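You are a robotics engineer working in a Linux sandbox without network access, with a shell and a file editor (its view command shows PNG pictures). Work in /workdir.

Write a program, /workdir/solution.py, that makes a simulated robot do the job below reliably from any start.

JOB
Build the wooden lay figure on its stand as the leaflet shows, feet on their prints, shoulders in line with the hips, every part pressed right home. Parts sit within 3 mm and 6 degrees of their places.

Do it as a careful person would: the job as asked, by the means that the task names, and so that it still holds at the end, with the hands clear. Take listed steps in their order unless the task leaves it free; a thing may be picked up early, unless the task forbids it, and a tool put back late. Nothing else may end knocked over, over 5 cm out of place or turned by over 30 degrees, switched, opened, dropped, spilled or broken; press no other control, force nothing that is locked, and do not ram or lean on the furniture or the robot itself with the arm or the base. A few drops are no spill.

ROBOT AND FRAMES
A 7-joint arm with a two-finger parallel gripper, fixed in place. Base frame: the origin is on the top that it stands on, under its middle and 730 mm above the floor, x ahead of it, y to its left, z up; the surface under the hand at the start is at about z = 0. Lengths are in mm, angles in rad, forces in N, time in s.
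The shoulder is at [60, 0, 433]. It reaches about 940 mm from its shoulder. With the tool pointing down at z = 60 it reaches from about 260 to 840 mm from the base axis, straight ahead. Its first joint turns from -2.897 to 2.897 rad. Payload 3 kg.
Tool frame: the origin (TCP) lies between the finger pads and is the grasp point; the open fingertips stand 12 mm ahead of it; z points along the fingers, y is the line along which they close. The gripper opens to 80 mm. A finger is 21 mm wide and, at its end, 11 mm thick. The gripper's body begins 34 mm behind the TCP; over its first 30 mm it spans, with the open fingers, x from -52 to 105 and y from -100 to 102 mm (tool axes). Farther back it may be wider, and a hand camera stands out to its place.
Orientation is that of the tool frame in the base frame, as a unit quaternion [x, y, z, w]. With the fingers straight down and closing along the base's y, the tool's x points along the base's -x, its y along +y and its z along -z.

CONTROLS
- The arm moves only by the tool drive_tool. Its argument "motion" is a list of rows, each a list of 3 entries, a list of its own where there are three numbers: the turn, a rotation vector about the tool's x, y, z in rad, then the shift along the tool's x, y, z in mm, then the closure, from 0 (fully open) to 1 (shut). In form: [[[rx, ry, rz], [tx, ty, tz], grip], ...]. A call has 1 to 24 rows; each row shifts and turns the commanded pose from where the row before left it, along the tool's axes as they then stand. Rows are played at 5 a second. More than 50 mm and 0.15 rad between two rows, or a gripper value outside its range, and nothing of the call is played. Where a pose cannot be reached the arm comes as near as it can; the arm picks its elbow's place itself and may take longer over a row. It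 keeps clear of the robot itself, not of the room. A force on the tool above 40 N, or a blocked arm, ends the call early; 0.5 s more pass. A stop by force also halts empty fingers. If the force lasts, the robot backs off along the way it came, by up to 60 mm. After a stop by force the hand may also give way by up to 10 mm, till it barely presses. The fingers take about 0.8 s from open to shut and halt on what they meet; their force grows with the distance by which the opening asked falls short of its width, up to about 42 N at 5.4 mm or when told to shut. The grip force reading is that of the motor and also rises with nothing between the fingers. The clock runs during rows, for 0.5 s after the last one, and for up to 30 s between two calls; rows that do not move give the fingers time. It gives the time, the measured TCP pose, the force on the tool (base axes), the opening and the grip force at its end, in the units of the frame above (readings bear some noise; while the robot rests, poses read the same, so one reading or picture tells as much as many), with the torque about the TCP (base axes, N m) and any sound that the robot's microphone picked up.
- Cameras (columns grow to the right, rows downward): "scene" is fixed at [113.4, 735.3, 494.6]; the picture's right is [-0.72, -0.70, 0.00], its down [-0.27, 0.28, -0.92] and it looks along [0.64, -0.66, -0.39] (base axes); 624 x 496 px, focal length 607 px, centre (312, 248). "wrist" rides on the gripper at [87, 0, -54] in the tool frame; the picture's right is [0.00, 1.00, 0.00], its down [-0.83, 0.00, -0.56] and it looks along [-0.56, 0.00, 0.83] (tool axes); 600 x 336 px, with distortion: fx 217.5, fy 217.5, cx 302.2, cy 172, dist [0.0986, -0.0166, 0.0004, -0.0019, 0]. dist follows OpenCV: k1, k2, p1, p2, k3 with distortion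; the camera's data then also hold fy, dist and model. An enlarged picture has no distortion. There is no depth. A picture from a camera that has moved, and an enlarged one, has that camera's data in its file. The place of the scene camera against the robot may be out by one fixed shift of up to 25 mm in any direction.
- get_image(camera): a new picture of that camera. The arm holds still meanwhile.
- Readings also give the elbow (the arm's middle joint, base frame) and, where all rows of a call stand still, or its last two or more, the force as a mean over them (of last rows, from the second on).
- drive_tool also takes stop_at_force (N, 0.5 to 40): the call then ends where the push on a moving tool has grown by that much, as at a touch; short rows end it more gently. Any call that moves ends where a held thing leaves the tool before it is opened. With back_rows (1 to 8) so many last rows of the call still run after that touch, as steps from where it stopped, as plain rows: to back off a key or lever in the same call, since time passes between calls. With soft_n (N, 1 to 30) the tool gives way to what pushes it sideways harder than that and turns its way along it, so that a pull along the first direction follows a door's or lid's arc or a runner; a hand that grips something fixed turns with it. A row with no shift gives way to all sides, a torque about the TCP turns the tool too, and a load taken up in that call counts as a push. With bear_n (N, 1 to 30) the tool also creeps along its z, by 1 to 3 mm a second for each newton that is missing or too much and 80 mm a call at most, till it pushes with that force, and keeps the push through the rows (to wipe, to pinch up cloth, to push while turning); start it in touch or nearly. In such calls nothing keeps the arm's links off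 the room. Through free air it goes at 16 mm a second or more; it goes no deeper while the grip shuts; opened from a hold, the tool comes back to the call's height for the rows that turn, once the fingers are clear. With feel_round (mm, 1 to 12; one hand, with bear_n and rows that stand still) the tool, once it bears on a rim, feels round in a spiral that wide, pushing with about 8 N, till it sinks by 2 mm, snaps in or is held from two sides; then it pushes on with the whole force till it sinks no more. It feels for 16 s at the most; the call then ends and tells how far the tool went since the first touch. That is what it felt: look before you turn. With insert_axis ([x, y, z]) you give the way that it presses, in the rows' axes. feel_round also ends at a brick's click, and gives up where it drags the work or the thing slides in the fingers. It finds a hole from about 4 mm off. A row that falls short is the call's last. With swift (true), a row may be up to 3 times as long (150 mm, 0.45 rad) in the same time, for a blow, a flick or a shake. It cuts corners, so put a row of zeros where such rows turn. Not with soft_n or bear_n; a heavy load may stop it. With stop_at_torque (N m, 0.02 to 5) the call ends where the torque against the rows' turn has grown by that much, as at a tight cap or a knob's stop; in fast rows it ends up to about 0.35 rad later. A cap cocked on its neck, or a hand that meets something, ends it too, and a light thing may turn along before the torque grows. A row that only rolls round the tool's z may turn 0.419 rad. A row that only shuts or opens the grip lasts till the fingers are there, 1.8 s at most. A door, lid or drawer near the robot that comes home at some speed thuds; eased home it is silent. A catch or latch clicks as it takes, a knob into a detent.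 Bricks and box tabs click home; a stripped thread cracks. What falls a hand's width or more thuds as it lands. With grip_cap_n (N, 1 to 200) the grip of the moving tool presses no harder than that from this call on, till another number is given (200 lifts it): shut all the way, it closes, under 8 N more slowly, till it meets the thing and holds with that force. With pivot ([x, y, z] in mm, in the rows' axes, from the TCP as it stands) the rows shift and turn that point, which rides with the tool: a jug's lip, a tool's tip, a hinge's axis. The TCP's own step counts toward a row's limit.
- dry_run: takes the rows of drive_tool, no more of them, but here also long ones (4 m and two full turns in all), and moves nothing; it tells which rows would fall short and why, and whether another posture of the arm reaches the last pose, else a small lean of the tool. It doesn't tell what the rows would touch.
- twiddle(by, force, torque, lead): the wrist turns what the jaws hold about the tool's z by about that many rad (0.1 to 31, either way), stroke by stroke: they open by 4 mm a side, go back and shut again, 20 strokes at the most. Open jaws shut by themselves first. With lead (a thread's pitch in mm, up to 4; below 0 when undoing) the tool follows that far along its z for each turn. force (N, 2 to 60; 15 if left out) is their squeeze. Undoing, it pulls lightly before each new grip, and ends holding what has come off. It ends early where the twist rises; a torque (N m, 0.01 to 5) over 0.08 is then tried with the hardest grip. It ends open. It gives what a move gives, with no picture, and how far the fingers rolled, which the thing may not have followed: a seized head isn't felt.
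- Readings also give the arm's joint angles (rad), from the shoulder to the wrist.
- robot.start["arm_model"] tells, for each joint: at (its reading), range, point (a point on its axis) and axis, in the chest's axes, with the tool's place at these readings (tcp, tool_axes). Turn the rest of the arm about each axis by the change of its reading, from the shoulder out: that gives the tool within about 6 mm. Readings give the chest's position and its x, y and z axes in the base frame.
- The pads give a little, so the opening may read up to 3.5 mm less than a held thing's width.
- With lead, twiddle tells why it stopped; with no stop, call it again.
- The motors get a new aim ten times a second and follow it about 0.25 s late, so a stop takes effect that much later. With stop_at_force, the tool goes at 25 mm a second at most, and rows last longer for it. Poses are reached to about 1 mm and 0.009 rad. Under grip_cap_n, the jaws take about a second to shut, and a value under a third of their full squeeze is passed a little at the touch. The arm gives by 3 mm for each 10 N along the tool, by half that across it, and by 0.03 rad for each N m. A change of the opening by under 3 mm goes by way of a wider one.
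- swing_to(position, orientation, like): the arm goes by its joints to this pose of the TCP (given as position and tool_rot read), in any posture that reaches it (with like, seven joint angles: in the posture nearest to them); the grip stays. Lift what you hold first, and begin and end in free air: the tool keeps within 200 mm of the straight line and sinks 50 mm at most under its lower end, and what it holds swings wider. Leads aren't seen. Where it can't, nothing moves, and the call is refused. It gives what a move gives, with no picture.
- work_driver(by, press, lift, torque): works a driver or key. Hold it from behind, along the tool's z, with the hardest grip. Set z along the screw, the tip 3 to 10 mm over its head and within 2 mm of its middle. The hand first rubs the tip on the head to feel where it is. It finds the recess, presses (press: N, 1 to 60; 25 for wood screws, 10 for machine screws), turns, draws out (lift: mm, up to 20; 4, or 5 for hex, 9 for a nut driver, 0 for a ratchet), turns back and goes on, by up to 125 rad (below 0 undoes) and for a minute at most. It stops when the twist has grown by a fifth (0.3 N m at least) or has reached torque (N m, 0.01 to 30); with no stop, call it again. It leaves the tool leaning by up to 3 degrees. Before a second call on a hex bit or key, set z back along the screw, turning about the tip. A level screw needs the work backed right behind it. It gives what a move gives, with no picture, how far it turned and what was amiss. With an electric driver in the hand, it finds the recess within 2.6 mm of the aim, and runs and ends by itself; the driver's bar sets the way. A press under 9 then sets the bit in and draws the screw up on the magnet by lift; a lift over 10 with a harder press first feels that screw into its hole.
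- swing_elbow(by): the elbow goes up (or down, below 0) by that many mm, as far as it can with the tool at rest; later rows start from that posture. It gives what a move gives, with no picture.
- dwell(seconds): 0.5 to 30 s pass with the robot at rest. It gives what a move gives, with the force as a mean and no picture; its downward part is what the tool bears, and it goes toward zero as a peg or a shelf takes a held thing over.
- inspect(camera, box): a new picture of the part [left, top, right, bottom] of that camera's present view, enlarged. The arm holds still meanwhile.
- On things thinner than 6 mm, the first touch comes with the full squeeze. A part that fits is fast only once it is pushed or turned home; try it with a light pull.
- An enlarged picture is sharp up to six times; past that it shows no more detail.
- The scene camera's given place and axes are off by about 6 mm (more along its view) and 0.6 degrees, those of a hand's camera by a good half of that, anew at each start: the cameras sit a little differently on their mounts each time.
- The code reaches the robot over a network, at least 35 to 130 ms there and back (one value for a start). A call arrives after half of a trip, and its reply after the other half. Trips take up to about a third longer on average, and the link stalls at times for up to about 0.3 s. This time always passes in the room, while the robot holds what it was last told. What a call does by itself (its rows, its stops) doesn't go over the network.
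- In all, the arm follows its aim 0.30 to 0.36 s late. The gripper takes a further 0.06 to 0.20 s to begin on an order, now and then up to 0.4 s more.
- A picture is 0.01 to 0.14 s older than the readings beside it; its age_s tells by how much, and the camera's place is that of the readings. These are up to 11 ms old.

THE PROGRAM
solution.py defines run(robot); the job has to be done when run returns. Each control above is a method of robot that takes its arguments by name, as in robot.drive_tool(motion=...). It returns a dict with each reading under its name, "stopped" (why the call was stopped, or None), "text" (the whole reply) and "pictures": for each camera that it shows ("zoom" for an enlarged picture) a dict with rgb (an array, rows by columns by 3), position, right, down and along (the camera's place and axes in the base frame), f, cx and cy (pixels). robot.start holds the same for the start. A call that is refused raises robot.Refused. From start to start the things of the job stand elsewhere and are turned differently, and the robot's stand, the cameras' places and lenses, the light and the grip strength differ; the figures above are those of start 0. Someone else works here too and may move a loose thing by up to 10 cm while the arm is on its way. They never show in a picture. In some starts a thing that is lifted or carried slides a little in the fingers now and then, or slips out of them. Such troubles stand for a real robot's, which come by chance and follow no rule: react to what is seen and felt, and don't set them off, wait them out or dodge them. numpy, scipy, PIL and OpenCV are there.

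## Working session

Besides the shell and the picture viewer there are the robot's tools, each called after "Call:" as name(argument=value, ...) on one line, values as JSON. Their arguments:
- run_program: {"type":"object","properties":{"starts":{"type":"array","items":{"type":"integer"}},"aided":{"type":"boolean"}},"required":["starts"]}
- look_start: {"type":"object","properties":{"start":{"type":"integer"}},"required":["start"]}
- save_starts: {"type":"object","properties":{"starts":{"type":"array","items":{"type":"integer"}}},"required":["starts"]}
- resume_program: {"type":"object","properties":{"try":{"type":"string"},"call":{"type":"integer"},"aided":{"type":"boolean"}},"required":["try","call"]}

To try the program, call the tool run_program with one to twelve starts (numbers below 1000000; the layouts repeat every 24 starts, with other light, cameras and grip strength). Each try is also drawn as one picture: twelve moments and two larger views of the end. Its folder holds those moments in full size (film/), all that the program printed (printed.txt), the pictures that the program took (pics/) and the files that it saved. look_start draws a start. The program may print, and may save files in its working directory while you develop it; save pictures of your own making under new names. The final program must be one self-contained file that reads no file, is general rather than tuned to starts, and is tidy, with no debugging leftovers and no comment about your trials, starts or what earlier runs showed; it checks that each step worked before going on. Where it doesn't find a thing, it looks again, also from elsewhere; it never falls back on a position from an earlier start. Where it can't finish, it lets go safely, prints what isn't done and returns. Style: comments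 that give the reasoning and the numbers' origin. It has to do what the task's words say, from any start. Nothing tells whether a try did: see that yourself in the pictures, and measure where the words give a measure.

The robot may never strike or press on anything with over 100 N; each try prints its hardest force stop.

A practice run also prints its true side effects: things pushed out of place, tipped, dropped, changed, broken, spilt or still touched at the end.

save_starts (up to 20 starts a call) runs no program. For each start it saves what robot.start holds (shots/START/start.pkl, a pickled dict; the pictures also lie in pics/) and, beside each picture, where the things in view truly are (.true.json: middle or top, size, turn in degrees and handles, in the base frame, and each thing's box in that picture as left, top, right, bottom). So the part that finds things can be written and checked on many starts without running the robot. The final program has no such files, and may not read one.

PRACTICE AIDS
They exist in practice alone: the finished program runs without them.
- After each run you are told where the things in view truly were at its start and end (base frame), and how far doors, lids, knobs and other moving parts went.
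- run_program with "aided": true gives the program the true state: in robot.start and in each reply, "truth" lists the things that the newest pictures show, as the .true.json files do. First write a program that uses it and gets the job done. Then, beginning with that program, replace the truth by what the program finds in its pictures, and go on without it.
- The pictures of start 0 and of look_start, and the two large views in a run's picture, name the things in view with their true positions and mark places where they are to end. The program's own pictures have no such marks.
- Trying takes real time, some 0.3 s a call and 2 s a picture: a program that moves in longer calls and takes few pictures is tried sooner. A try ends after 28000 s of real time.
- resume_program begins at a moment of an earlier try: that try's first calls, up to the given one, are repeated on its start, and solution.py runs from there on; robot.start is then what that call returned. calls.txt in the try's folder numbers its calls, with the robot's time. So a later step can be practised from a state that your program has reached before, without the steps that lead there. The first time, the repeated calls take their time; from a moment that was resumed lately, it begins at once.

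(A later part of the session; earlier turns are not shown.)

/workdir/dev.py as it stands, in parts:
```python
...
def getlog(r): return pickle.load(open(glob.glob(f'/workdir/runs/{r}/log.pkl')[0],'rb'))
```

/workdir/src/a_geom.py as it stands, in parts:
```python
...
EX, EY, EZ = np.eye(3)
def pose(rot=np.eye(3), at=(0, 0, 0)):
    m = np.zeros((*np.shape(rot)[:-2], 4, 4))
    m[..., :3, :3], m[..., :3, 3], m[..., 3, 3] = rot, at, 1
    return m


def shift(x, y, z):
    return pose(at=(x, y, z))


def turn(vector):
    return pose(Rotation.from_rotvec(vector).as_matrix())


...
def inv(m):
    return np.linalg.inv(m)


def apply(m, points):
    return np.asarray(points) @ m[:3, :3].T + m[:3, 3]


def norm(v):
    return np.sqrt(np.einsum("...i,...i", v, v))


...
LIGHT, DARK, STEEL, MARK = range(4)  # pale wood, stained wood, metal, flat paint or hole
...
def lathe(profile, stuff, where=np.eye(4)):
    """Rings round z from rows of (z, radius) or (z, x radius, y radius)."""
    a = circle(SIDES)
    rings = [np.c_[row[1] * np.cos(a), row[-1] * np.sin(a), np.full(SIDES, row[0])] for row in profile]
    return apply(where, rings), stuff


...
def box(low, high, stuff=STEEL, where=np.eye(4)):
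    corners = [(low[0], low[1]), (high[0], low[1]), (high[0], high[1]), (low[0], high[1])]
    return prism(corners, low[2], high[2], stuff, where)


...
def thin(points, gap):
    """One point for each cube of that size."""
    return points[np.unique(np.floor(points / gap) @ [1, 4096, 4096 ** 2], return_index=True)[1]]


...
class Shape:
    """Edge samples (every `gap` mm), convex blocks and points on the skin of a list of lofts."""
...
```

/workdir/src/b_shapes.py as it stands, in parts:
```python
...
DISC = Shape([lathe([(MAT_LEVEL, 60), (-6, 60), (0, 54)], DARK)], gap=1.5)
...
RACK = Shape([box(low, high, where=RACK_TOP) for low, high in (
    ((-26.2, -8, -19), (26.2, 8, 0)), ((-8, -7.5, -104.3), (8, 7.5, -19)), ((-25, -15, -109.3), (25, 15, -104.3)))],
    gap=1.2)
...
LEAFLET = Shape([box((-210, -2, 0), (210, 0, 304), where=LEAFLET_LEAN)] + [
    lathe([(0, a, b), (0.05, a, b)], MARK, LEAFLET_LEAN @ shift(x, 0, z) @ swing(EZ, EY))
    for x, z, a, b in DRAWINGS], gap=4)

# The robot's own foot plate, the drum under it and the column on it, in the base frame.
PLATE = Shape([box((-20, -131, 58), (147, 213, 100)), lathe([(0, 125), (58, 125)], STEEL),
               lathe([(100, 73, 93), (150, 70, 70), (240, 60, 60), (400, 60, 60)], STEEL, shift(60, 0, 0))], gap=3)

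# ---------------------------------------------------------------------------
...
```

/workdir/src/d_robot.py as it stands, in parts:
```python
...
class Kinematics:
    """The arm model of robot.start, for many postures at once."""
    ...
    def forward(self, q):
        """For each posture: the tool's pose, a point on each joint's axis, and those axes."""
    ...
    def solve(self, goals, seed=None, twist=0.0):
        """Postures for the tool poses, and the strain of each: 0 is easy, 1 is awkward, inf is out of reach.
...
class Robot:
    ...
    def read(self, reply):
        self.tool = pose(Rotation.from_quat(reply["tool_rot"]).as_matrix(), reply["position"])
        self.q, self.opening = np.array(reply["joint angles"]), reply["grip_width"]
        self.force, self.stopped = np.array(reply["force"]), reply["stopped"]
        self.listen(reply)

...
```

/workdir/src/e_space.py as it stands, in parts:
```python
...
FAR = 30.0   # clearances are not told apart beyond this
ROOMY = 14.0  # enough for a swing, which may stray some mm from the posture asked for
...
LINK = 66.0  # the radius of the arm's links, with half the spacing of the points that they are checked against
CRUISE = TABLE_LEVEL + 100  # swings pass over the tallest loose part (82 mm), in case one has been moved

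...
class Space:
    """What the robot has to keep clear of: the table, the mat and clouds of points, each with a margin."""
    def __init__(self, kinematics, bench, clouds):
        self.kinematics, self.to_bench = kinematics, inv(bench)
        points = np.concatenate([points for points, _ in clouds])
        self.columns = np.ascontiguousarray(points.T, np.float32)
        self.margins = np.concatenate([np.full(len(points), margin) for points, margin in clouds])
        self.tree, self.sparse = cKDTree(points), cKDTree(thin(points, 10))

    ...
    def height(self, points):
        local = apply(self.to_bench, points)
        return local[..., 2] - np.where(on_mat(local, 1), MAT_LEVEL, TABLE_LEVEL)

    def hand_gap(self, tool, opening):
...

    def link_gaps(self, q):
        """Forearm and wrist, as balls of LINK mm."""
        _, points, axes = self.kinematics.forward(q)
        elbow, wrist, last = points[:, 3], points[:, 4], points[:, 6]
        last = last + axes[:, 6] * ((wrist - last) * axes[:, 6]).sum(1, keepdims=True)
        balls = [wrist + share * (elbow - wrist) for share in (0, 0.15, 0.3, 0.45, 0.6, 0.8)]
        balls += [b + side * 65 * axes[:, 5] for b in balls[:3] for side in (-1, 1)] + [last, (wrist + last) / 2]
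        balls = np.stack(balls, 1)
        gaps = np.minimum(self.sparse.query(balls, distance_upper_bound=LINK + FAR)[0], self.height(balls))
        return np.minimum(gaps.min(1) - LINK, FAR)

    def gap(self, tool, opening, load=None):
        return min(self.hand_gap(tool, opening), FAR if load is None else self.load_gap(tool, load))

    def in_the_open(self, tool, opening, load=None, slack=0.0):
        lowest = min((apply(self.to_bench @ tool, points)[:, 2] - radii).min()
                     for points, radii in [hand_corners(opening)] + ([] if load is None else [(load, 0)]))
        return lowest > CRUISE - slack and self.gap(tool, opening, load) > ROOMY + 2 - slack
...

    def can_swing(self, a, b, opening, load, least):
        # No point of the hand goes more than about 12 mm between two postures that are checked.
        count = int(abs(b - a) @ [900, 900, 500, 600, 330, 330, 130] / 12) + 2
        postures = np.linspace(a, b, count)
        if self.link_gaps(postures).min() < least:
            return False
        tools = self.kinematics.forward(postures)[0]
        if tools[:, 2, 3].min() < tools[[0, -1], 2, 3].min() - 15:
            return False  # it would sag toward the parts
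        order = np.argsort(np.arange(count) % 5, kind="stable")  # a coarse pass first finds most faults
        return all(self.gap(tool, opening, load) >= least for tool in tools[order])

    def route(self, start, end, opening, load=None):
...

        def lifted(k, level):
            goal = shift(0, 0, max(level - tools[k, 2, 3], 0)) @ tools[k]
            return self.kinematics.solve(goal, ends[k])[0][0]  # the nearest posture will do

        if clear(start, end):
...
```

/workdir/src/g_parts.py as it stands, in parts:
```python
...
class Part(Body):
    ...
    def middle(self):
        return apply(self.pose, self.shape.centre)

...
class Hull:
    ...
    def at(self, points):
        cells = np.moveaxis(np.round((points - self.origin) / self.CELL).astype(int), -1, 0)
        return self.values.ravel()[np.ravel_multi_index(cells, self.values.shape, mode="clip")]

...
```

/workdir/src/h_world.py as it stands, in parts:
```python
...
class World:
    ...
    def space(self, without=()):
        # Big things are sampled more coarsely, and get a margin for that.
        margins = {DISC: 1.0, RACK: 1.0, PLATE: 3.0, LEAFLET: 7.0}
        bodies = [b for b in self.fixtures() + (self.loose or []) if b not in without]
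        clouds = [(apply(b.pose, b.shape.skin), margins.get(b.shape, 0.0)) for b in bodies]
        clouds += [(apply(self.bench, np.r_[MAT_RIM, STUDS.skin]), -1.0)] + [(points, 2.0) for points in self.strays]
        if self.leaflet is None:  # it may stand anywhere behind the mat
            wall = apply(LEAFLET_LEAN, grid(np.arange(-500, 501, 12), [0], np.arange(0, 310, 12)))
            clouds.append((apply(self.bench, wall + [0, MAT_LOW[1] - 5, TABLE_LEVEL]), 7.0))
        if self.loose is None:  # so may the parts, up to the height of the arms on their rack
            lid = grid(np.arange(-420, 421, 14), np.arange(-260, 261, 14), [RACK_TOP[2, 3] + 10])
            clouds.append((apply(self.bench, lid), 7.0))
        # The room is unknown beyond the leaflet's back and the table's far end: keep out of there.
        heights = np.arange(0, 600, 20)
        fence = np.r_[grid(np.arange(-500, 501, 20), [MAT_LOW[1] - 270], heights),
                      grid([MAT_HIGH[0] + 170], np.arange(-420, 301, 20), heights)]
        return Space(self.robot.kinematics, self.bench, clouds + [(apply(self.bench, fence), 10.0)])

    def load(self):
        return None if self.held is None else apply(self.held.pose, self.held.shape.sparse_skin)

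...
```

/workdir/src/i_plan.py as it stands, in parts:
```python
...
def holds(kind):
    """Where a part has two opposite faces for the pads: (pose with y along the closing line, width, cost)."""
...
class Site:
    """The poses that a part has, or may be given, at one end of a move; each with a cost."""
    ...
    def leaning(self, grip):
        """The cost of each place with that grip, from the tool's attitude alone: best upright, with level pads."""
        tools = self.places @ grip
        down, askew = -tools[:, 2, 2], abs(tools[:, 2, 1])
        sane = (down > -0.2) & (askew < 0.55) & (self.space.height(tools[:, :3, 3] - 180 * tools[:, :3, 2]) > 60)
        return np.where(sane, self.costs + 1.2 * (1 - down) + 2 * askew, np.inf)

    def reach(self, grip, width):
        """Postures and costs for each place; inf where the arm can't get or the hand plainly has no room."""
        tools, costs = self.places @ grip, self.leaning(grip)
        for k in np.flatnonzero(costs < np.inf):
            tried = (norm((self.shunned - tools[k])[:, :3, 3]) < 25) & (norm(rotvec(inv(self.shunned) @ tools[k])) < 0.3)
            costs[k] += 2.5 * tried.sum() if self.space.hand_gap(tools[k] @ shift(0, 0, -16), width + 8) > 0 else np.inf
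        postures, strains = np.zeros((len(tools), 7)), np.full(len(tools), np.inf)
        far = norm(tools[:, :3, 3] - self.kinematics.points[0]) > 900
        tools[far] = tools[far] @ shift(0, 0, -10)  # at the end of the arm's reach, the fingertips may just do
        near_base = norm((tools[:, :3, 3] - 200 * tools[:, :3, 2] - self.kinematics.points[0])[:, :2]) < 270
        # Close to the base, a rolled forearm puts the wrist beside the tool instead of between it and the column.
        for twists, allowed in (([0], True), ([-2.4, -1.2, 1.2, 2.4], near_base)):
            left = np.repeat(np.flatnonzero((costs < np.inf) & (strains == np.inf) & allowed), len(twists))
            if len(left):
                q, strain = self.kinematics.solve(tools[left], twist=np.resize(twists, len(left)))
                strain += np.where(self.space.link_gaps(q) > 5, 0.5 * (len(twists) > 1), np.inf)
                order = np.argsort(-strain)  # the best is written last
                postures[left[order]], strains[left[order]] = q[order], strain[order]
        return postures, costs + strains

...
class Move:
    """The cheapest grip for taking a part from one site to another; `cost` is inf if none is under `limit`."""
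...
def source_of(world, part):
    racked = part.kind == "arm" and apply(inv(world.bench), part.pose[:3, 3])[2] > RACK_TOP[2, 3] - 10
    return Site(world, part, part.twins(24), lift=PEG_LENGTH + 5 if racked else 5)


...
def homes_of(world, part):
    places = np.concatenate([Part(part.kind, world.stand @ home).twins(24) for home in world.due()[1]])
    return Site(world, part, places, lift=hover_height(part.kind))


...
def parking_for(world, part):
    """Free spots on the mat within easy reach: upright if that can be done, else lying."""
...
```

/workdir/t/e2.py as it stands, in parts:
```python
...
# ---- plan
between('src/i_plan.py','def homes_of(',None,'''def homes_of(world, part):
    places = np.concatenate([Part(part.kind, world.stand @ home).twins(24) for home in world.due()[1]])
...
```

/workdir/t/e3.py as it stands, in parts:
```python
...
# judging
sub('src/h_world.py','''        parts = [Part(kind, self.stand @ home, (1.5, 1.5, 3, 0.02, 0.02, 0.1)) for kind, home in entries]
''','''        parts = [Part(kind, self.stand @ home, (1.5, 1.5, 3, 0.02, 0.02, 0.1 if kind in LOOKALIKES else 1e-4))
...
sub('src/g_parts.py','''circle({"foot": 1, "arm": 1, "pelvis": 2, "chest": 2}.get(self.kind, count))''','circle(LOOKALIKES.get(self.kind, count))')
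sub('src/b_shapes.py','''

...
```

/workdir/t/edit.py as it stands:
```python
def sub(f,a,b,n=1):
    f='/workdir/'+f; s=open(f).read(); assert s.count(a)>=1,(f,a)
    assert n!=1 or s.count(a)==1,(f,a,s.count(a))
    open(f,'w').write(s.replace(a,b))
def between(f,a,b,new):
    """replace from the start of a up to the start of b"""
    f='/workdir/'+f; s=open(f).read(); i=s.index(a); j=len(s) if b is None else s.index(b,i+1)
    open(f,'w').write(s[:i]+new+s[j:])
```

View /workdir/v/a.jpg

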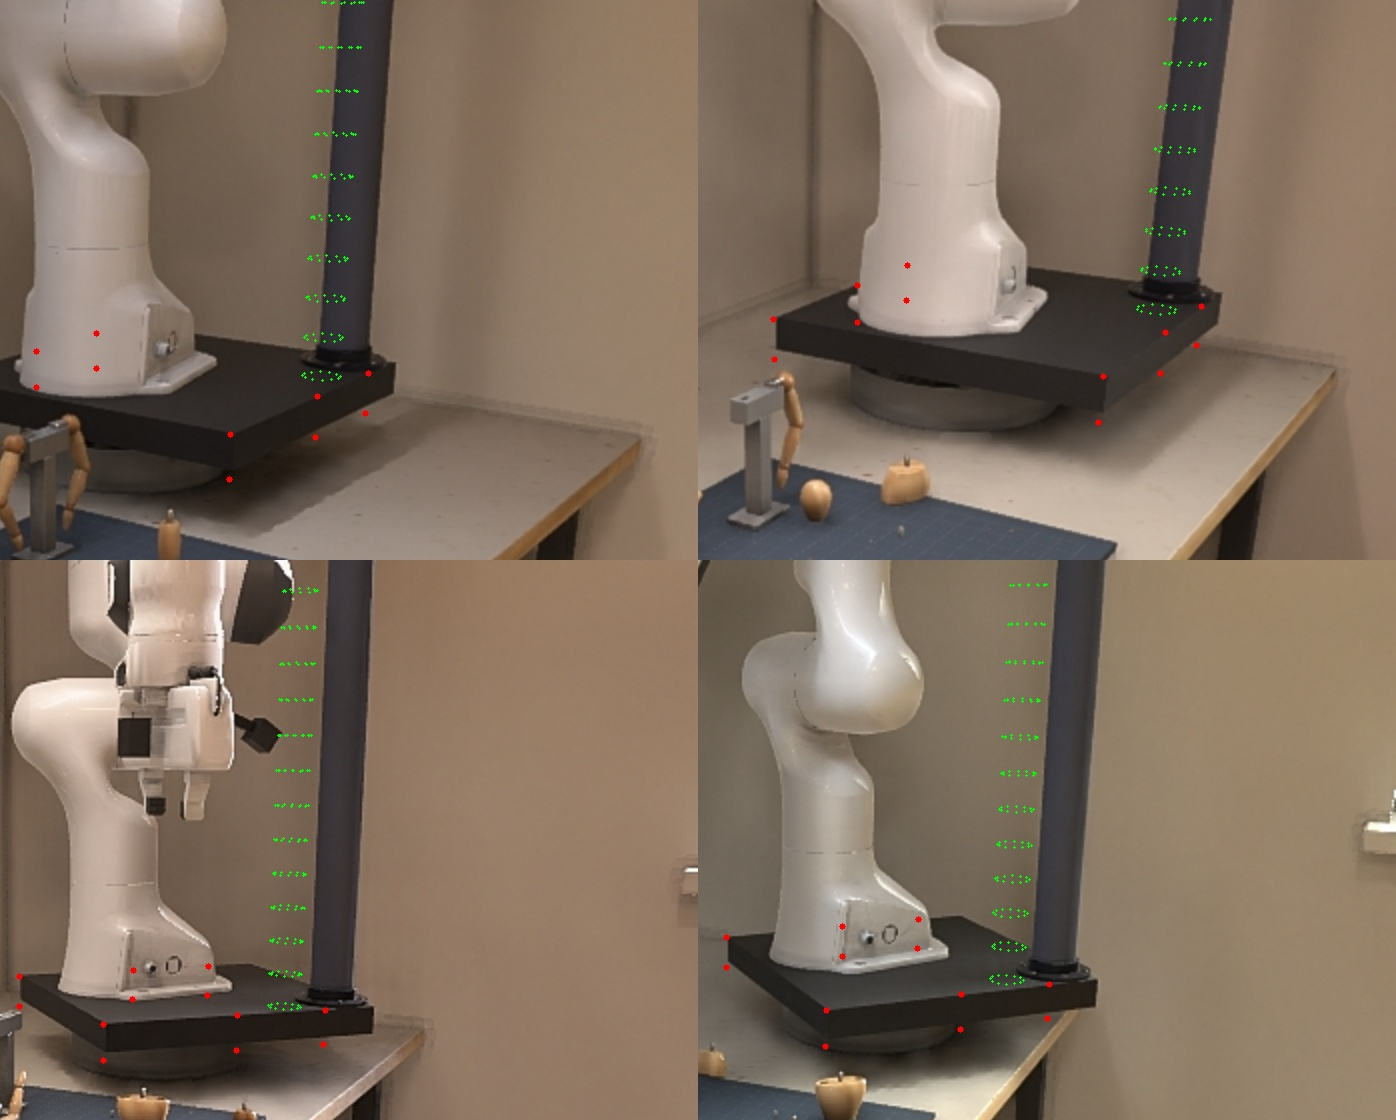

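```bash
cd /workdir && cat > t/k6.py <<'E'
from t.ev import *
from scipy.optimize import minimize
D=getlog('031_start7'); K=Kinematics(D['start']); Q,y=pickle.load(open('t/swq.pkl','rb'))
T,P,X=K.forward(Q); sh,el,wr,la=P[:,0],P[:,3],P[:,4],P[:,6]
la=la+X[:,6]*((wr-la)*X[:,6]).sum(1,keepdims=True)
def seg(p,a,b):
    d=b-a; t=np.clip(((p-a)*d).sum(-1)/((d*d).sum(-1)+1e-9),0,1); return norm(p-a-t[...,None]*d)
tp=lambda v:T[:,:3,:3]@np.array(v,float)+T[:,:3,3]
names='a0 a1 side back r1 r2 r3 r4 r5 post rear up'.split()
x0=np.array([-69,90,90,30,123,170,130,150,90,110,30,30.])
def G(x):
    a0,a1,side,back,r1,r2,r3,r4,r5,post,rear,up=x
    S=(sh+a0*X[:,1],sh+a1*X[:,1]); C=(sh*[1,1,0]+[0,0,100],sh)
    return np.array([seg(wr+side*X[:,5]-back*X[:,4],*S)-r1,seg(wr,*S)-r2,seg(la-up*X[:,6],*S)-r3,
      np.minimum(seg(tp([0,60,-70]),*C),seg(tp([0,-60,-70]),*C))-r4,np.minimum(seg(tp([100,0,-60]),*C),seg(tp([100,0,-60]),*S))-r5,
      np.minimum(norm((el+rear*X[:,3]-[-165,180,0])[:,:2]),norm((el-rear*X[:,3]-[-165,180,0])[:,:2]))-post])
def loss(x,s):
    g=-s*np.log(np.exp(-G(x)/s).sum((0)))
    pr=1/(1+np.exp(-np.clip(g/s,-30,30)))
    return -(np.log(.002+pr[y>0]).sum()+np.log(.03+1-pr[y<0]).sum())+(((x-x0)/40)**2).sum()/2
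x=x0
for s in (10,5,3,2):
    x=minimize(loss,x,args=(s,),method='L-BFGS-B').x
    g=G(x).min((0)); print(s,(g[y>0]<0).sum(),(g[y<0]>0).sum(),(y<0).sum(),np.percentile(g[y==0],[5,25,50,75,95]))
print(dict(zip(names,x.round())))
g=G(x); k=g.argmin(0); g=g.min(0)
print(np.bincount(k[(y<=0)&(g<5)]))
for lo,hi in zip([-99,-20,-10,-5,0,5,10,20,40],[-20,-10,-5,0,5,10,20,40,999]): m=(g>lo)&(g<=hi); print(lo,hi,(m&(y>0)).sum(),(m&(y<0)).sum(),(m&(y==0)).sum())
print(np.unique(np.c_[Q[(y<=0)&(g>10)],g[(y<=0)&(g>10)]].round(2),axis=0))
E
time ./py t/k6.py | cut -c1-200
```

```text
10 58 104 411 [-20.7   -7.53  -2.82   6.49  28.59]
5 49 115 411 [-16.64  -6.26  -2.9    6.1   38.37]
3 41 119 411 [-14.53  -5.5   -0.98   5.8   46.55]
2 32 125 411 [-13.77  -3.38   0.69   7.    47.75]
{'a0': np.float64(-86.0), 'a1': np.float64(85.0), 'side': np.float64(91.0), 'back': np.float64(-0.0), 'r1': np.float64(136.0), 'r2': np.float64(150.0), 'r3': np.float64(119.0), 'r4': np.float64(141.0)
[201  27  63  15  21  24]
-99 -20 1 114 0
-20 -10 1 71 5
-10 -5 5 39 6
-5 0 25 62 21
0 5 33 19 14
5 10 37 15 7
10 20 58 21 7
20 40 109 28 1
40 999 433 42 4
[[-0.03 -1.24  1.15  2.97  1.09  1.43 -1.76 13.39]
 [ 0.03 -1.09  1.02  2.95  0.92  1.35 -1.78 26.1 ]
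 [ 0.03 -1.    0.82  2.98  1.36  1.54 -1.8  29.35]
 [ 0.05 -0.57  1.26  2.8   0.77  1.18  1.84 53.73]
 [ 0.09 -0.93  0.89  2.93  0.76  1.28 -1.81 40.13]
 [ 0.23 -1.05  1.51  2.93  1.62  1.29  2.03 14.01]
 [ 0.23 -0.89  0.86  2.96  0.97  1.53  0.13 28.12]
 [ 0.23 -0.69  1.19  2.85  0.82  1.28  1.66 48.46]
 [ 0.28  0.52  1.25  2.81  2.33 -0.43 -1.31 11.29]
 [ 0.35 -0.64  1.46  2.93  1.83  0.73 -0.62 13.46]
 [ 0.39 -0.91  1.34  2.93  1.59  1.16  2.03 18.51]
 [ 0.4  -0.83  1.14  2.89  0.87  1.39  1.48 37.04]
 [ 0.41 -1.22  1.07  2.94  0.21  1.45 -0.93 25.55]
 [ 0.43 -1.15  1.05  2.93 -0.01  1.29 -1.   30.45]
 [ 0.44 -1.08  1.02  2.92 -0.22  1.12 -1.08 32.24]
 [ 0.48  0.06  0.23  3.01 -1.83  0.3   1.15 10.03]
 [ 0.51 -0.98  1.04  2.98  1.15  1.24 -0.28 15.87]
 [ 0.51 -0.94  0.96  2.98  1.08  1.25 -0.47 21.63]
 [ 0.52 -1.02  1.12  2.98  1.22  1.24 -0.1  10.58]
 [ 0.55 -0.77  1.18  2.92  1.56  1.03  2.02 26.14]
 [ 0.57 -0.97  1.08  2.94  0.93  1.49  1.29 26.21]
 [ 0.62  0.36 -0.6   2.98 -0.91 -0.24 -0.42 33.73]
 [ 0.67 -0.81  1.08  2.98  1.06  1.02 -1.56 14.8 ]
 [ 0.71  0.42 -0.71  2.94 -1.09 -0.29 -0.22 25.87]
 [ 0.74 -1.11  1.02  2.98  0.99  1.6   1.11 15.99]
 [ 0.77 -0.99  1.1   2.99  0.95  1.23 -1.52 10.68]
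 [ 0.77 -0.43  1.17  2.94  1.57  0.53 -2.64 20.16]
 [ 0.79  0.27  0.24  2.97 -1.51 -0.39  1.13 12.74]
 [ 0.91  0.45  0.15  2.95 -1.27 -0.52  1.21 21.91]
 [ 1.04  0.51  0.1   2.68 -2.44 -0.47 -2.52 10.29]
 [ 1.2   0.51 -0.87  2.8  -2.57 -0.49 -0.78 10.58]
 [ 1.27  0.64 -0.98  2.82 -2.29 -0.5  -1.1  12.33]
 [ 1.32 -0.66  0.68  2.99  0.46  0.76  1.36 39.  ]
 [ 1.48 -0.63  0.42  2.99  0.28  0.78  1.15 59.55]
 [ 1.51 -0.34  0.31  2.98 -0.14  0.98 -0.1  54.36]
 [ 1.64 -0.59  0.17  2.99  0.11  0.79  0.94 75.42]
 [ 1.65 -0.8   0.11  2.99 -0.04  1.18  0.63 59.21]
 [ 1.7  -0.33  0.18  2.98 -0.36  1.01  0.07 52.1 ]
 [ 1.7  -0.09  0.22  2.95 -0.59  0.65 -1.07 41.96]
 [ 1.72 -0.13  0.2   2.94 -0.59  0.67 -0.9  46.47]
 [ 1.74 -0.18  0.18  2.93 -0.58  0.68 -0.74 51.  ]
 [ 1.76 -0.22  0.16  2.92 -0.58  0.7  -0.57 55.55]
 [ 1.78 -0.26  0.14  2.92 -0.58  0.71 -0.4  60.12]
 [ 1.8  -0.31  0.12  2.91 -0.57  0.73 -0.23 64.7 ]
 [ 1.82 -0.35  0.1   2.9  -0.57  0.74 -0.06 69.3 ]
 [ 1.84 -0.39  0.08  2.89 -0.57  0.76  0.11 73.9 ]
 [ 1.88  0.04  0.28  2.87  2.62 -0.37  0.1  11.04]
 [ 1.9  -0.31  0.05  2.98 -0.58  1.05  0.24 47.37]
 [ 1.9  -0.17  0.04  2.94 -0.61  0.68  1.21 56.87]
 [ 1.96  0.19 -0.05  2.78 -0.75  0.82 -1.09 94.46]
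 [ 2.   -0.53 -0.18  3.01 -0.32  0.69  2.07 68.98]
 [ 2.02  0.14 -0.65  2.86 -1.74  0.25 -2.06 14.93]
 [ 2.02  0.2  -0.07  2.77 -0.77  0.88 -1.31 97.46]
 [ 2.23  0.21  0.02  2.67  2.08 -0.44 -0.   73.79]
 [ 2.27  0.22 -0.13  2.73  1.85 -0.32  0.29 71.47]
 [ 2.3   0.23 -0.16  2.71  1.91 -0.31  0.23 69.1 ]
 [ 2.36  0.3  -0.27  2.52  2.31 -0.56 -0.88 51.79]
 [ 2.43  0.32 -0.46  2.64  2.52 -0.05 -3.18 51.26]
 [ 2.44  0.04 -0.24  2.86  2.67 -0.36  0.14 17.02]
 [ 2.46  0.34 -0.44  2.61  2.57 -0.07 -3.29 42.53]
 [ 2.58  0.08 -0.68  2.92 -0.38  0.65  0.97 58.56]
 [ 2.8   0.42 -0.74  2.46  2.64 -0.53 -1.19 20.41]
 [ 2.81  0.17 -0.79  2.92 -0.36  0.56  1.24 51.17]
 [ 2.81  0.27 -0.88  2.96 -0.02  0.29  0.22 30.9 ]
 [ 2.81  0.45 -0.87  2.75  0.64  0.48 -1.99 16.17]]
real	0m13.224s
user	0m23.687s
sys	0m0.113s
```

```bash
cd /workdir && cat t/edit.py && cat t/sim2.py && cat > t/e4.py <<'E'
from edit import *
sub('src/b_shapes.py','''# The robot's own foot plate, the drum under it and the column on it, in the base frame.
PLATE = Shape([box((-20, -131, 58), (147, 213, 100)), lathe([(0, 125), (58, 125)], STEEL),
               lathe([(100, 73, 93), (150, 70, 70), (240, 60, 60), (400, 60, 60)], STEEL, shift(60, 0, 0))], gap=3)
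''','''# The robot's own foot plate, the drum under it, and the column and the post on it, in the base frame.
PLATE = Shape([box((-205, -131, 65), (147, 213, 100)), lathe([(0, 125), (65, 125)], STEEL),
               lathe([(100, 73, 93), (150, 70, 70), (240, 60, 60), (400, 60, 60)], STEEL, shift(60, 0, 0)),
               lathe([(100, 27), (850, 27)], STEEL, shift(-165, 180, 0))], gap=4)
''')
E
cd t && python3 -c "
import os; os.chdir('/workdir'); exec(open('t/e4.py').read().replace('from edit','from t.edit'))"; cd ..; cat > t/k7.py <<'E'
from t.ev import *
D=getlog('031_start7'); K=Kinematics(D['start']); Q,y=pickle.load(open('t/swq.pkl','rb'))
T,P,X=K.forward(Q); sh,el,wr,la=P[:,0],P[:,3],P[:,4],P[:,6]
la=la+X[:,6]*((wr-la)*X[:,6]).sum(1,keepdims=True)
def seg(p,a,b):
    d=b-a; t=np.clip(((p-a)*d).sum(-1)/((d*d).sum(-1)+1e-9),0,1); return norm(p-a-t[...,None]*d)
S=(sh-85*X[:,1],sh+85*X[:,1])
g1=np.min([seg(wr+91*X[:,5],*S)-136,seg(wr,*S)-150,seg(la-30*X[:,6],*S)-119],0)
sp=Space(K,shift(0,0,-500),[(PLATE.skin,0.)])
g2=sp.link_gaps(Q); g3=np.array([sp.hand_gap(t,80) for t in T]); g4=norm((el-[-165,180,0])[:,:2])-100
for nm,g,m0 in (('self',g1,np.ones(len(y),bool)),('link',g2,g1>3),('hand',g3,g1>3),('elbow',g4,(g1>3)&(g3>15))):
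    print(nm,' '.join('%d:%d/%d'%(lo,(m&(y>0)).sum(),(m&(y<=0)).sum()) for lo,hi in zip([-99,-10,-5,0,5,10,15,20,25,29.9],[-10,-5,0,5,10,15,20,25,29.9,999]) for m in [(g>lo)&(g<=hi)&m0]))
m=(y<=0)&(g1>8)&(g2>10)&(g3>20)&(g4>20)
print(np.unique(np.c_[Q[m],g1[m],g2[m],g3[m],g4[m],T[m,:3,3]].round(2),axis=0))
E
./py t/k7.py
```

```text
def sub(f,a,b,n=1):
    f='/workdir/'+f; s=open(f).read(); assert s.count(a)>=1,(f,a)
    assert n!=1 or s.count(a)==1,(f,a,s.count(a))
    open(f,'w').write(s.replace(a,b))
def between(f,a,b,new):
    """replace from the start of a up to the start of b"""
    f='/workdir/'+f; s=open(f).read(); i=s.index(a); j=len(s) if b is None else s.index(b,i+1)
    open(f,'w').write(s[:i]+new+s[j:])
from t.sim import *
def play(w,verbose=True):
    b=Builder.__new__(Builder); b.world=w; b.robot=w.robot; b.looked_ahead=False; b.parked=Counter(); o=[]
    for n in range(22):
        kind,homes=w.due()
        if not kind: break
        if not any(p.kind==kind for p in w.loose): o.append(kind+' missing'); w.built.append((kind,homes[0])); continue
        t=time.time()
        try: m=b.clear_ahead() or b.choose()
        except Trouble as e:
            p=next(p for p in w.loose if p.kind==kind); o.append('**FAIL %s@%s (%.0fs)'%(kind,np.round(p.middle()[:2]).astype(int),time.time()-t)); w.loose.remove(p); w.built.append((kind,homes[0])); continue
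        h=min(homes,key=lambda h:norm((w.stand@h-m.leave.place)[:3,3])); home=m.part.kind==kind and norm((w.stand@h-m.leave.place)[:3,3])<1
        if m.cost>3 or not home: o.append('%s%s@%s %s (%.0fs)'%('' if home else 'PARK ',m.part.kind,np.round(m.part.middle()[:2]).astype(int),desc(m),time.time()-t))
        w.loose.remove(m.part)
        if home: w.built.append((kind,h))
        else:
            pl=m.leave.place; b.parked[m.part.kind]+=1
            if m.part.kind=='arm' and abs(pl[2,1])<.9:
                c=apply(pl,SHAPES['arm'].centre); ax=unit((pl[:3,:3]@(ELBOW-SHOULDER))*[1,1,0]); R=swing(pl[:3,1],np.sign(pl[2,1])*EZ)@pose(pl[:3,:3])
                pl=shift(c[0],c[1],16)@R@shift(*-SHAPES['arm'].centre); o[-1]+=' tumble'
            w.loose.append(Part(m.part.kind,pl))
    return o
if __name__=='__main__':
  for L in map(int,sys.argv[1:]):
    if L in (5,16,18): continue
    t0=time.time(); o=play(offline(L)); print(L,'%.0fs'%(time.time()-t0),' | '.join(o),flush=True)
self -99:0/163 -10:4/39 -5:19/69 0:28/28 5:26/26 10:29/19 15:16/16 20:32/11 25:25/17 29:523/88
link -99:4/27 -10:1/10 -5:0/11 0:1/11 5:3/20 10:4/16 15:4/7 20:14/9 25:22/11 29:607/61
hand -99:0/0 -10:0/0 -5:0/0 0:1/0 5:0/0 10:0/0 15:1/6 20:14/14 25:25/23 29:619/140
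elbow -99:4/18 -10:0/2 -5:1/3 0:2/3 5:2/1 10:0/1 15:2/3 20:1/2 25:3/4 29:644/146
[[ -0.6    0.71   1.43   2.95   2.01  -0.41   0.13  10.13  30.    25.81 405.45 155.69 150.79 160.3 ]
 [ -0.54   0.6    1.39   2.89   2.18  -0.36  -0.05  22.93  30.    30.   378.67 168.49 151.84 162.56]
 [  0.03  -1.     0.82   2.98   1.36   1.54  -1.8   29.36  28.14  30.    27.15 171.93 282.99 341.18]
 [  0.05  -0.57   1.26   2.8    0.77   1.18   1.84  61.2   30.    30.    30.34 130.59 262.96 240.95]
 [  0.09  -0.93   0.89   2.93   0.76   1.28  -1.81  40.17  30.    30.    37.04 210.68 208.01 310.57]
 [  0.23  -0.89   0.86   2.96   0.97   1.53   0.13  33.03  30.    30.    66.63 111.25 229.57 300.97]
 [  0.23  -0.69   1.19   2.85   0.82   1.28   1.66  48.63  30.    30.    49.58  98.19 249.54 252.05]
 [  0.26   0.59   1.28   2.84   2.17  -0.46  -1.13  42.99  30.    28.92 297.69  69.39 186.28 159.28]
 [  0.28   0.52   1.25   2.81   2.33  -0.43  -1.31  42.64  30.    30.   280.12  71.18 187.98 166.46]
 [  0.35  -0.64   1.46   2.93   1.83   0.73  -0.62  13.67  25.2   30.    67.74  63.59 332.12 213.02]
 [  0.39  -0.91   1.34   2.93   1.59   1.16   2.03  18.7   17.81  30.    97.09  40.21 327.58 241.51]
 [  0.4   -0.83   1.14   2.89   0.87   1.39   1.48  37.19  30.    30.    92.98  66.07 237.37 264.66]
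 [  0.41   0.16   0.35   2.98  -2.51  -0.01  -1.45   8.43  28.27  29.47 246.65 116.47 147.77 146.31]
 [  0.43  -1.15   1.05   2.93  -0.01   1.29  -1.    30.56  11.29  30.   133.18 223.73 173.18 391.83]
 [  0.43   0.57  -0.62   2.72  -2.55  -0.52  -0.42  82.88  30.    28.44 370.64 179.77  -3.81 142.87]
 [  0.44  -1.08   1.02   2.92  -0.22   1.12  -1.08  32.17  20.91  30.   129.87 247.82 206.69 411.98]
 [  0.48   0.06   0.23   3.01  -1.83   0.3    1.15   9.86  10.94  23.13 227.21 213.49 164.65 143.56]
 [  0.51  -0.98   1.04   2.98   1.15   1.24  -0.28  15.97  22.    30.   135.95  76.45 277.85 283.17]
 [  0.51  -0.94   0.96   2.98   1.08   1.25  -0.47  21.69  30.    30.   132.29  83.8  272.94 290.29]
 [  0.55  -0.77   1.18   2.92   1.56   1.03   2.02  26.29  25.67  30.   118.11  19.52 342.94 267.05]
 [  0.62   0.36  -0.6    2.98  -0.91  -0.24  -0.42  33.38  21.93  30.   311.5  312.35  58.09 113.24]
 [  0.71   0.42  -0.71   2.94  -1.09  -0.29  -0.22  25.54  26.87  30.   313.8  315.08  55.94 110.46]
 [  0.75   0.71  -0.51   2.55  -2.55  -0.39  -3.44 145.35  30.    25.98 344.32 233.52  39.35  86.69]
 [  0.77  -0.43   1.17   2.94   1.57   0.53  -2.64  20.31  17.67  30.   119.57   5.16 324.92 228.89]
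 [  0.78   0.74  -0.59   2.56  -2.48  -0.43  -3.6  132.31  30.    21.87 346.33 231.27  25.82  88.35]
 [  0.79   0.27   0.24   2.97  -1.51  -0.39   1.13  12.59  11.28  30.   229.87  15.04 265.21 179.1 ]
 [  0.86  -0.11  -0.3    2.97  -1.77   0.63  -0.1    9.29  30.    30.   217.56 340.56 125.17 199.59]
 [  0.91   0.45   0.15   2.95  -1.27  -0.52   1.21  21.77  11.13  30.   244.8    3.17 277.81 157.74]
 [  0.99   0.21  -1.12   2.88  -2.66  -0.05  -3.6   11.25  30.    25.96 269.11 264.39 -31.55 157.75]
 [  1.02   0.22  -1.06   2.86  -2.73  -0.04  -3.4   14.81  30.    27.69 265.51 270.25 -20.06 156.48]
 [  1.04   0.51   0.1    2.68  -2.44  -0.47  -2.52 134.49  30.    27.39 232.29  12.87 192.23 148.94]
 [  1.2    0.51  -0.87   2.8   -2.57  -0.49  -0.78  46.94  30.    26.57 256.89 173.74  39.49 160.09]
 [  1.22   0.49  -0.9    2.81  -2.58  -0.49  -0.77  44.1   30.    25.52 253.16 173.69  38.87 164.64]
 [  1.27   0.64  -0.98   2.82  -2.29  -0.5   -1.1   16.86  30.    26.63 258.48 181.23  35.45 142.46]
 [  1.51  -0.34   0.31   2.98  -0.14   0.98  -0.1   58.76  19.43  30.   189.32  48.13 214.27 238.04]
 [  1.64  -0.59   0.17   2.99   0.11   0.79   0.94  75.24  17.57  30.   262.42   1.48 285.71 301.79]
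 [  1.65  -1.27  -0.82   2.98  -0.7    1.66   0.74  29.3   30.    30.   454.1  197.95 135.99 342.03]
 [  1.65  -0.8    0.11   2.99  -0.04   1.18   0.63  77.49  29.29  30.   318.59  38.33 231.77 337.3 ]
 [  1.7   -0.33   0.18   2.98  -0.36   1.01   0.07  51.86  11.24  30.   197.42  52.33 217.22 241.69]
 [  1.7   -0.09   0.22   2.95  -0.59   0.65  -1.07  41.79  12.83  30.   139.76   7.41 253.39 187.36]
 [  1.72  -0.13   0.2    2.94  -0.59   0.67  -0.9   46.29  11.18  30.   149.65   6.19 265.72 200.62]
 [  1.81  -1.32  -0.99   2.98  -0.85   1.7    0.89  13.38  30.    30.   478.42 196.67 143.82 317.26]
 [  1.9   -0.31   0.05   2.98  -0.58   1.05   0.24  47.14  10.77  30.   202.29  55.37 226.81 245.63]
 [  1.91  -0.88  -0.55   3.03  -0.6    1.47   0.37  36.68  30.    30.   384.29 133.25 168.68 309.59]
 [  1.96   0.19  -0.05   2.78  -0.75   0.82  -1.09 106.34  14.48  30.    82.42  38.15 262.97 150.02]
 [  2.    -0.53  -0.18   3.01  -0.32   0.69   2.07  68.81  24.46  30.   276.43 -13.47 288.27 285.51]
 [  2.02   0.14  -0.65   2.86  -1.74   0.25  -2.06  15.09  30.    30.   129.97 108.14 290.07 149.94]
 [  2.07  -1.01  -0.77   2.99  -0.74   1.53   0.31  32.15  30.    30.   428.56 140.99 187.5  316.24]
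 [  2.23  -1.11  -0.9    2.99  -0.81   1.69   0.57  23.03  30.    30.   456.79 134.66 172.13 311.33]
 [  2.36   0.4   -1.14   2.78  -2.56  -0.41   0.75  42.76  30.    21.87  68.49 121.6  173.01 174.2 ]
 [  2.36   0.4   -1.14   2.78  -2.56  -0.41   0.75  42.76  30.    22.13  68.92 121.23 173.38 174.36]
 [  2.39  -1.22  -1.02   2.99  -0.88   1.86   0.83   8.51  30.    27.77 477.02 129.71 158.44 303.24]
 [  2.42   0.46  -1.23   2.81  -2.43  -0.41   0.54  23.83  30.    20.14  53.74 124.23 171.89 171.13]
 [  2.58   0.37  -1.34   2.78  -2.67  -0.48   0.87  28.42  30.    26.    62.47 122.2  175.04 199.76]]
```

```bash
cd /workdir && cat > t/e5.py <<'E'
from t.edit import *
between('src/e_space.py','    def link_gaps(self, q):','    def gap(self, tool','''    def link_gaps(self, q):
        """The room round the forearm and the wrist, which are taken as balls of LINK mm."""
        _, points, axes = self.kinematics.forward(q)
        shoulder, elbow, wrist, last = points[:, [1, 3, 4, 6]].swapaxes(0, 1)
        last = last + axes[:, 6] * ((wrist - last) * axes[:, 6]).sum(1, keepdims=True)
        balls = [wrist + share * (elbow - wrist) for share in (0, 0.15, 0.3, 0.45, 0.6, 0.8, 1)]
        balls += [b + side * 65 * axes[:, 5] for b in balls[:3] for side in (-1, 1)] + [last, (wrist + last) / 2]
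        balls = np.stack(balls, 1)
        gaps, k = self.tree.query(balls, eps=0.03, distance_upper_bound=LINK + 2 * FAR)
        gaps = np.minimum(gaps - np.r_[self.margins, 0][k], self.height(balls)).min(1) - LINK
        # The robot won't fold its wrist nearer than this to its shoulder, a bar of 170 mm along the second axis.
        for point, least in ((wrist, 150), (wrist + 91 * axes[:, 5], 136), (last - 30 * axes[:, 6], 119)):
            along = np.clip(((point - shoulder) * axes[:, 1]).sum(1, keepdims=True), -85, 85)
            gaps = np.minimum(gaps, norm(point - shoulder - along * axes[:, 1]) - least)
        return np.minimum(gaps, FAR)

''')
sub('src/e_space.py','self.tree, self.sparse = cKDTree(points), cKDTree(thin(points, 10))','self.tree = cKDTree(points)')
between('src/e_space.py','    def can_swing(','        def lifted(k, level):','''    def can_swing(self, a, b, opening, load, ends, rooms):
        """The arm keeps to the way less well between its ends, so there it needs more room than it has at those."""
        postures = np.linspace(a, b, int(abs(b - a) @ LEVERS / 12) + 2)  # checked every 12 mm
        least = np.minimum((rooms + 0.08 * abs(postures[:, None] - ends) @ LEVERS).min(1), FAR - 2)
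        if (self.link_gaps(postures) < np.minimum(least, rooms.min())).any():
            return False
        tools = self.kinematics.forward(postures)[0]
        if tools[:, 2, 3].min() < tools[[0, -1], 2, 3].min() - 15:
            return False  # it would sag toward the parts
        order = np.argsort(np.arange(len(tools)) % 5, kind="stable")  # a coarse pass first finds most faults
        return all(self.gap(tools[k], opening, load) >= least[k] for k in order)

    def route(self, start, end, opening, load=None):
        """Postures to swing through from one to another, as low as is clear; None if there is no way."""
        ends = np.array([start, end])
        tools = self.kinematics.forward(ends)[0]
        rooms = np.min([[self.gap(tool, opening, load) for tool in tools], self.link_gaps(ends), [ROOMY] * 2], 0) - 2
        known = {}

        def clear(a, b):
            key = a.tobytes() + b.tobytes()
            if key not in known:
                known[key] = self.can_swing(a, b, opening, load, ends, rooms)
            return known[key]

''')
sub('src/e_space.py','''            return self.kinematics.solve(goal, ends[k])[0][0]  # the nearest posture will do
''','''            change = self.kinematics.solve(goal, ends[k])[0][0] - ends[k]  # the nearest posture will do,
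            return ends[k] + change / max(1, abs(change[[0, 2]]).max() / 0.4)  # but not one with the elbow flung out
''')
sub('src/e_space.py','CRUISE = ','LEVERS = np.array([900, 900, 500, 600, 330, 330, 130])  # mm that the hand moves at most for a radian of each joint\nCRUISE = ')
sub('src/h_world.py','''        # Big things are sampled more coarsely, and get a margin for that.
        margins = {DISC: 1.0, RACK: 1.0, PLATE: 3.0, LEAFLET: 7.0}''','''        # Big things are sampled more coarsely and get a margin for that. From itself the robot keeps about 20 mm.
        margins = {DISC: 1.0, RACK: 1.0, PLATE: 17.0, LEAFLET: 7.0}''')
sub('src/i_plan.py','''                strain += np.where(self.space.link_gaps(q) > 5, 0.5 * (len(twists) > 1), np.inf)
''','''                room = self.space.link_gaps(q)
                strain += np.where(room > 2, 0.5 * (len(twists) > 1) + np.maximum(1 - room / 20, 0), np.inf)
''')
E
./py t/e5.py; cat t/sim.py; cat > t/k8.py <<'E'
from t.ev import *
w,V=at('030_start1',87,'survey')
p=next(p for p in w.loose if p.kind=='foot' and p.pose[2,2]<.5); print(p.pose, apply(inv(w.bench),p.middle()))
src=source_of(w,p); tg=parking_for(w,p); hm=homes_of(w,p)
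up=Site(w,p,tg.places[tg.places[:,2,2]>.9])
for (hold,width,cost) in holds('foot')[:12]:
    o=[]
    for tilt in Move.TILTS:
        g=hold@turn(tilt*EY)
        a,b,c=src.leaning(g).min(),up.leaning(g).min(),hm.leaning(g).min()
        if a+c<np.inf:
            g2=g@shift(0,0,-10); t=p.pose@g2
            o.append('%d: %.1f %.1f gaps %.1f %.1f %.1f'%(np.degrees(tilt),a,c,src.space.hand_gap(t,width+8),max(up.space.hand_gap(x@g2,width+8) for x in up.places),max(hm.space.hand_gap(x@g2,width+8) for x in hm.places)))
    print(hold[:3,1],' | '.join(o))
E
./py t/k8.py
```

```text
from dev import *
import os
class C: pass
def offline(L):
    c=C(); c.start=pickle.load(open(f'shots/{L}/start.pkl','rb')); c.start.setdefault('stopped',None); c.start.setdefault('text','')
    w=World(Robot(c)); T=truth_of(L); nm=lambda t:t['name'].split()[-1].replace('ball','waist').replace('piece','neck')
    st=([t for t in T if nm(t)=='stand']+[dict(t,centre=apply(shift(*t['centre'])@turn(np.radians(t['yaw']-180)*EZ),[0,-10,0])) for t in T if nm(t)=='mat'])[0]; w.bench=shift(*st['centre'][:2],28)@turn(np.radians(st['yaw']-180)*EZ)
    w.stand=w.bench
    lf=([t for t in T if nm(t)=='leaflet']+[dict(centre=apply(w.bench,[0,-301,0]),yaw=st['yaw'])])[0]; w.leaflet=shift(*lf['centre'][:2],0)@turn(np.radians(lf['yaw']-180)*EZ)@shift(0,96.5,0)
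    w.table=np.array([[-710,-480],[440,220.]])
    if os.path.exists(f't/parts{L}.pkl'): w.loose=[Part(k,p) for k,p in pickle.load(open(f't/parts{L}.pkl','rb'))]
    else:
        w.loose=[]
        for t in T:
            k=nm(t)
            if k not in SHAPES: continue
            if k=='arm':
                if t['tilt']<10: w.loose.append(Part(k,min((w.bench@s for s in RACK_SLOTS),key=lambda p:norm(p[:3,3]-t['centre']))))
                else: w.loose.append(Part(k,shift(*t['centre'])@turn(np.radians(t['yaw'])*EZ)@turn(np.pi/2*EX)@shift(*-SHAPES[k].centre)))
            else: w.loose.append(Part(k,shift(*t['centre'])@turn(np.radians(t['yaw']-180)*EZ)@shift(*-SHAPES[k].centre)))
    return w
def desc(m):
    if not np.isfinite(m.cost): return 'NONE'
    tl=lambda s:np.degrees(np.arccos(-s.tool[2,2]))
    return '%.1f w%.0f c%d,%d t%d>%d'%(m.cost,m.width,m.contact[0],m.contact[2],tl(m.take),tl(m.leave))
def advance(w,kind):
    for k,homes in STEPS:
        if k==kind: break
        w.built+=[(k,h) for h in homes]; w.loose=[p for p in w.loose if p.kind!=k]
def topview(w,extra=(),k=.62):
    sp=w.space(); P=sp.columns.T; im=np.zeros((int(1150*k),int(950*k),3),np.uint8)
    f=lambda p:np.clip(np.c_[(p[:,0]-50)*k,(750-p[:,1])*k].astype(int),0,[im.shape[1]-1,im.shape[0]-1])
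    P=P[np.argsort(P[:,2])]; c=cv2.applyColorMap(np.clip(P[:,2]*.8+30,0,255).astype(np.uint8)[:,None],cv2.COLORMAP_TURBO)[:,0]
    u=f(P); im[u[:,1],u[:,0]]=c
    for p in w.loose: cv2.putText(im,p.kind,tuple((f(p.middle()[None])[0]+[8,-8]).tolist()),0,.4,(255,255,255))
    for e in extra:
        for q in f(e): cv2.circle(im,tuple(q.tolist()),1,(255,0,255))
    return im
if __name__=='__main__':
  for L in map(int,sys.argv[1:]):
    w=offline(L); o=[]; t0=time.time()
    for kind,homes in STEPS:
        homes=list(homes)
        while homes:
            P=[p for p in w.loose if p.kind==kind]
            if not P: o.append(kind+' missing'); w.built.append((kind,homes.pop())); continue
            t=time.time(); M=[Move(p,source_of(w,p),homes_of(w,p,homes)) for p in P]; m=max(M,key=lambda m:m.cost)
            if m.cost>2.5: o.append('%s@%s %s (%.0fs)'%(kind,np.round(m.part.middle()[:2]).astype(int),desc(m),time.time()-t))
            k=0 if m.cost==np.inf else int(np.argmin([norm((w.bench@h-m.leave.place)[:3,3]) for h in homes]))
            w.built.append((kind,homes.pop(k))); w.loose.remove(m.part)
    print(L,'%.0fs'%(time.time()-t0),' | '.join(o),flush=True)
[[ -0.09  -0.71  -0.7  297.4 ]
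 [ -0.06   0.71  -0.71 317.24]
 [  0.99  -0.02  -0.11  17.56]
 [  0.     0.     0.     1.  ]] [-160.4   124.34  -12.37]
[0. 1. 0.] 24: 0.9 0.1 gaps -78.4 13.0 10.5 | 35: 0.7 0.2 gaps -59.8 12.1 9.5 | 45: 0.5 0.4 gaps -40.8 11.4 8.8 | 57: 0.3 0.5 gaps -16.0 10.0 6.2 | 70: 0.2 0.8 gaps 3.5 -5.0 0.0
[-0.5   0.87  0.  ] 35: 1.8 0.2 gaps -59.1 12.1 6.2 | 45: 1.6 0.4 gaps -43.0 11.4 0.0 | 57: 1.4 0.5 gaps -26.1 3.3 -4.8 | 70: 1.3 0.8 gaps -16.1 -13.0 -21.9
[-0.87  0.5   0.  ] 
[-1.  0.  0.] 
[-0.87 -0.5   0.  ] 
[-0.5  -0.87  0.  ] -24: 1.9 0.1 gaps -57.0 13.0 10.5 | -35: 1.7 0.2 gaps -48.2 10.4 9.5 | -45: 1.5 0.4 gaps -50.0 -10.8 1.3 | -57: 1.4 0.5 gaps -32.2 -34.7 -22.6 | -70: 1.2 0.8 gaps -19.9 -57.6 -45.4
[-0. -1.  0.] -24: 0.9 0.1 gaps -47.7 13.0 10.5 | -35: 0.7 0.2 gaps -35.9 10.4 9.5 | -45: 0.5 0.4 gaps -23.0 -10.8 1.3 | -57: 0.3 0.5 gaps -6.2 -34.7 -22.6 | -70: 0.2 0.8 gaps 3.5 -57.6 -45.4
[ 0.5  -0.87  0.  ] -35: 1.8 0.2 gaps -42.8 10.4 9.5 | -45: 1.6 0.4 gaps -34.7 -10.8 0.0 | -57: 1.4 0.5 gaps -25.1 -34.7 -22.6 | -70: 1.3 0.8 gaps -15.1 -57.6 -45.4
[ 0.87 -0.5   0.  ] 
[ 1. -0.  0.] 
[0.87 0.5  0.  ] 
[0.5  0.87 0.  ] 24: 1.9 0.1 gaps -75.8 13.0 10.5 | 35: 1.7 0.2 gaps -59.7 12.1 9.5 | 45: 1.5 0.4 gaps -48.1 11.4 8.8 | 57: 1.4 0.5 gaps -29.4 10.0 7.5 | 70: 1.2 0.8 gaps -18.9 -5.0 6.4
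```

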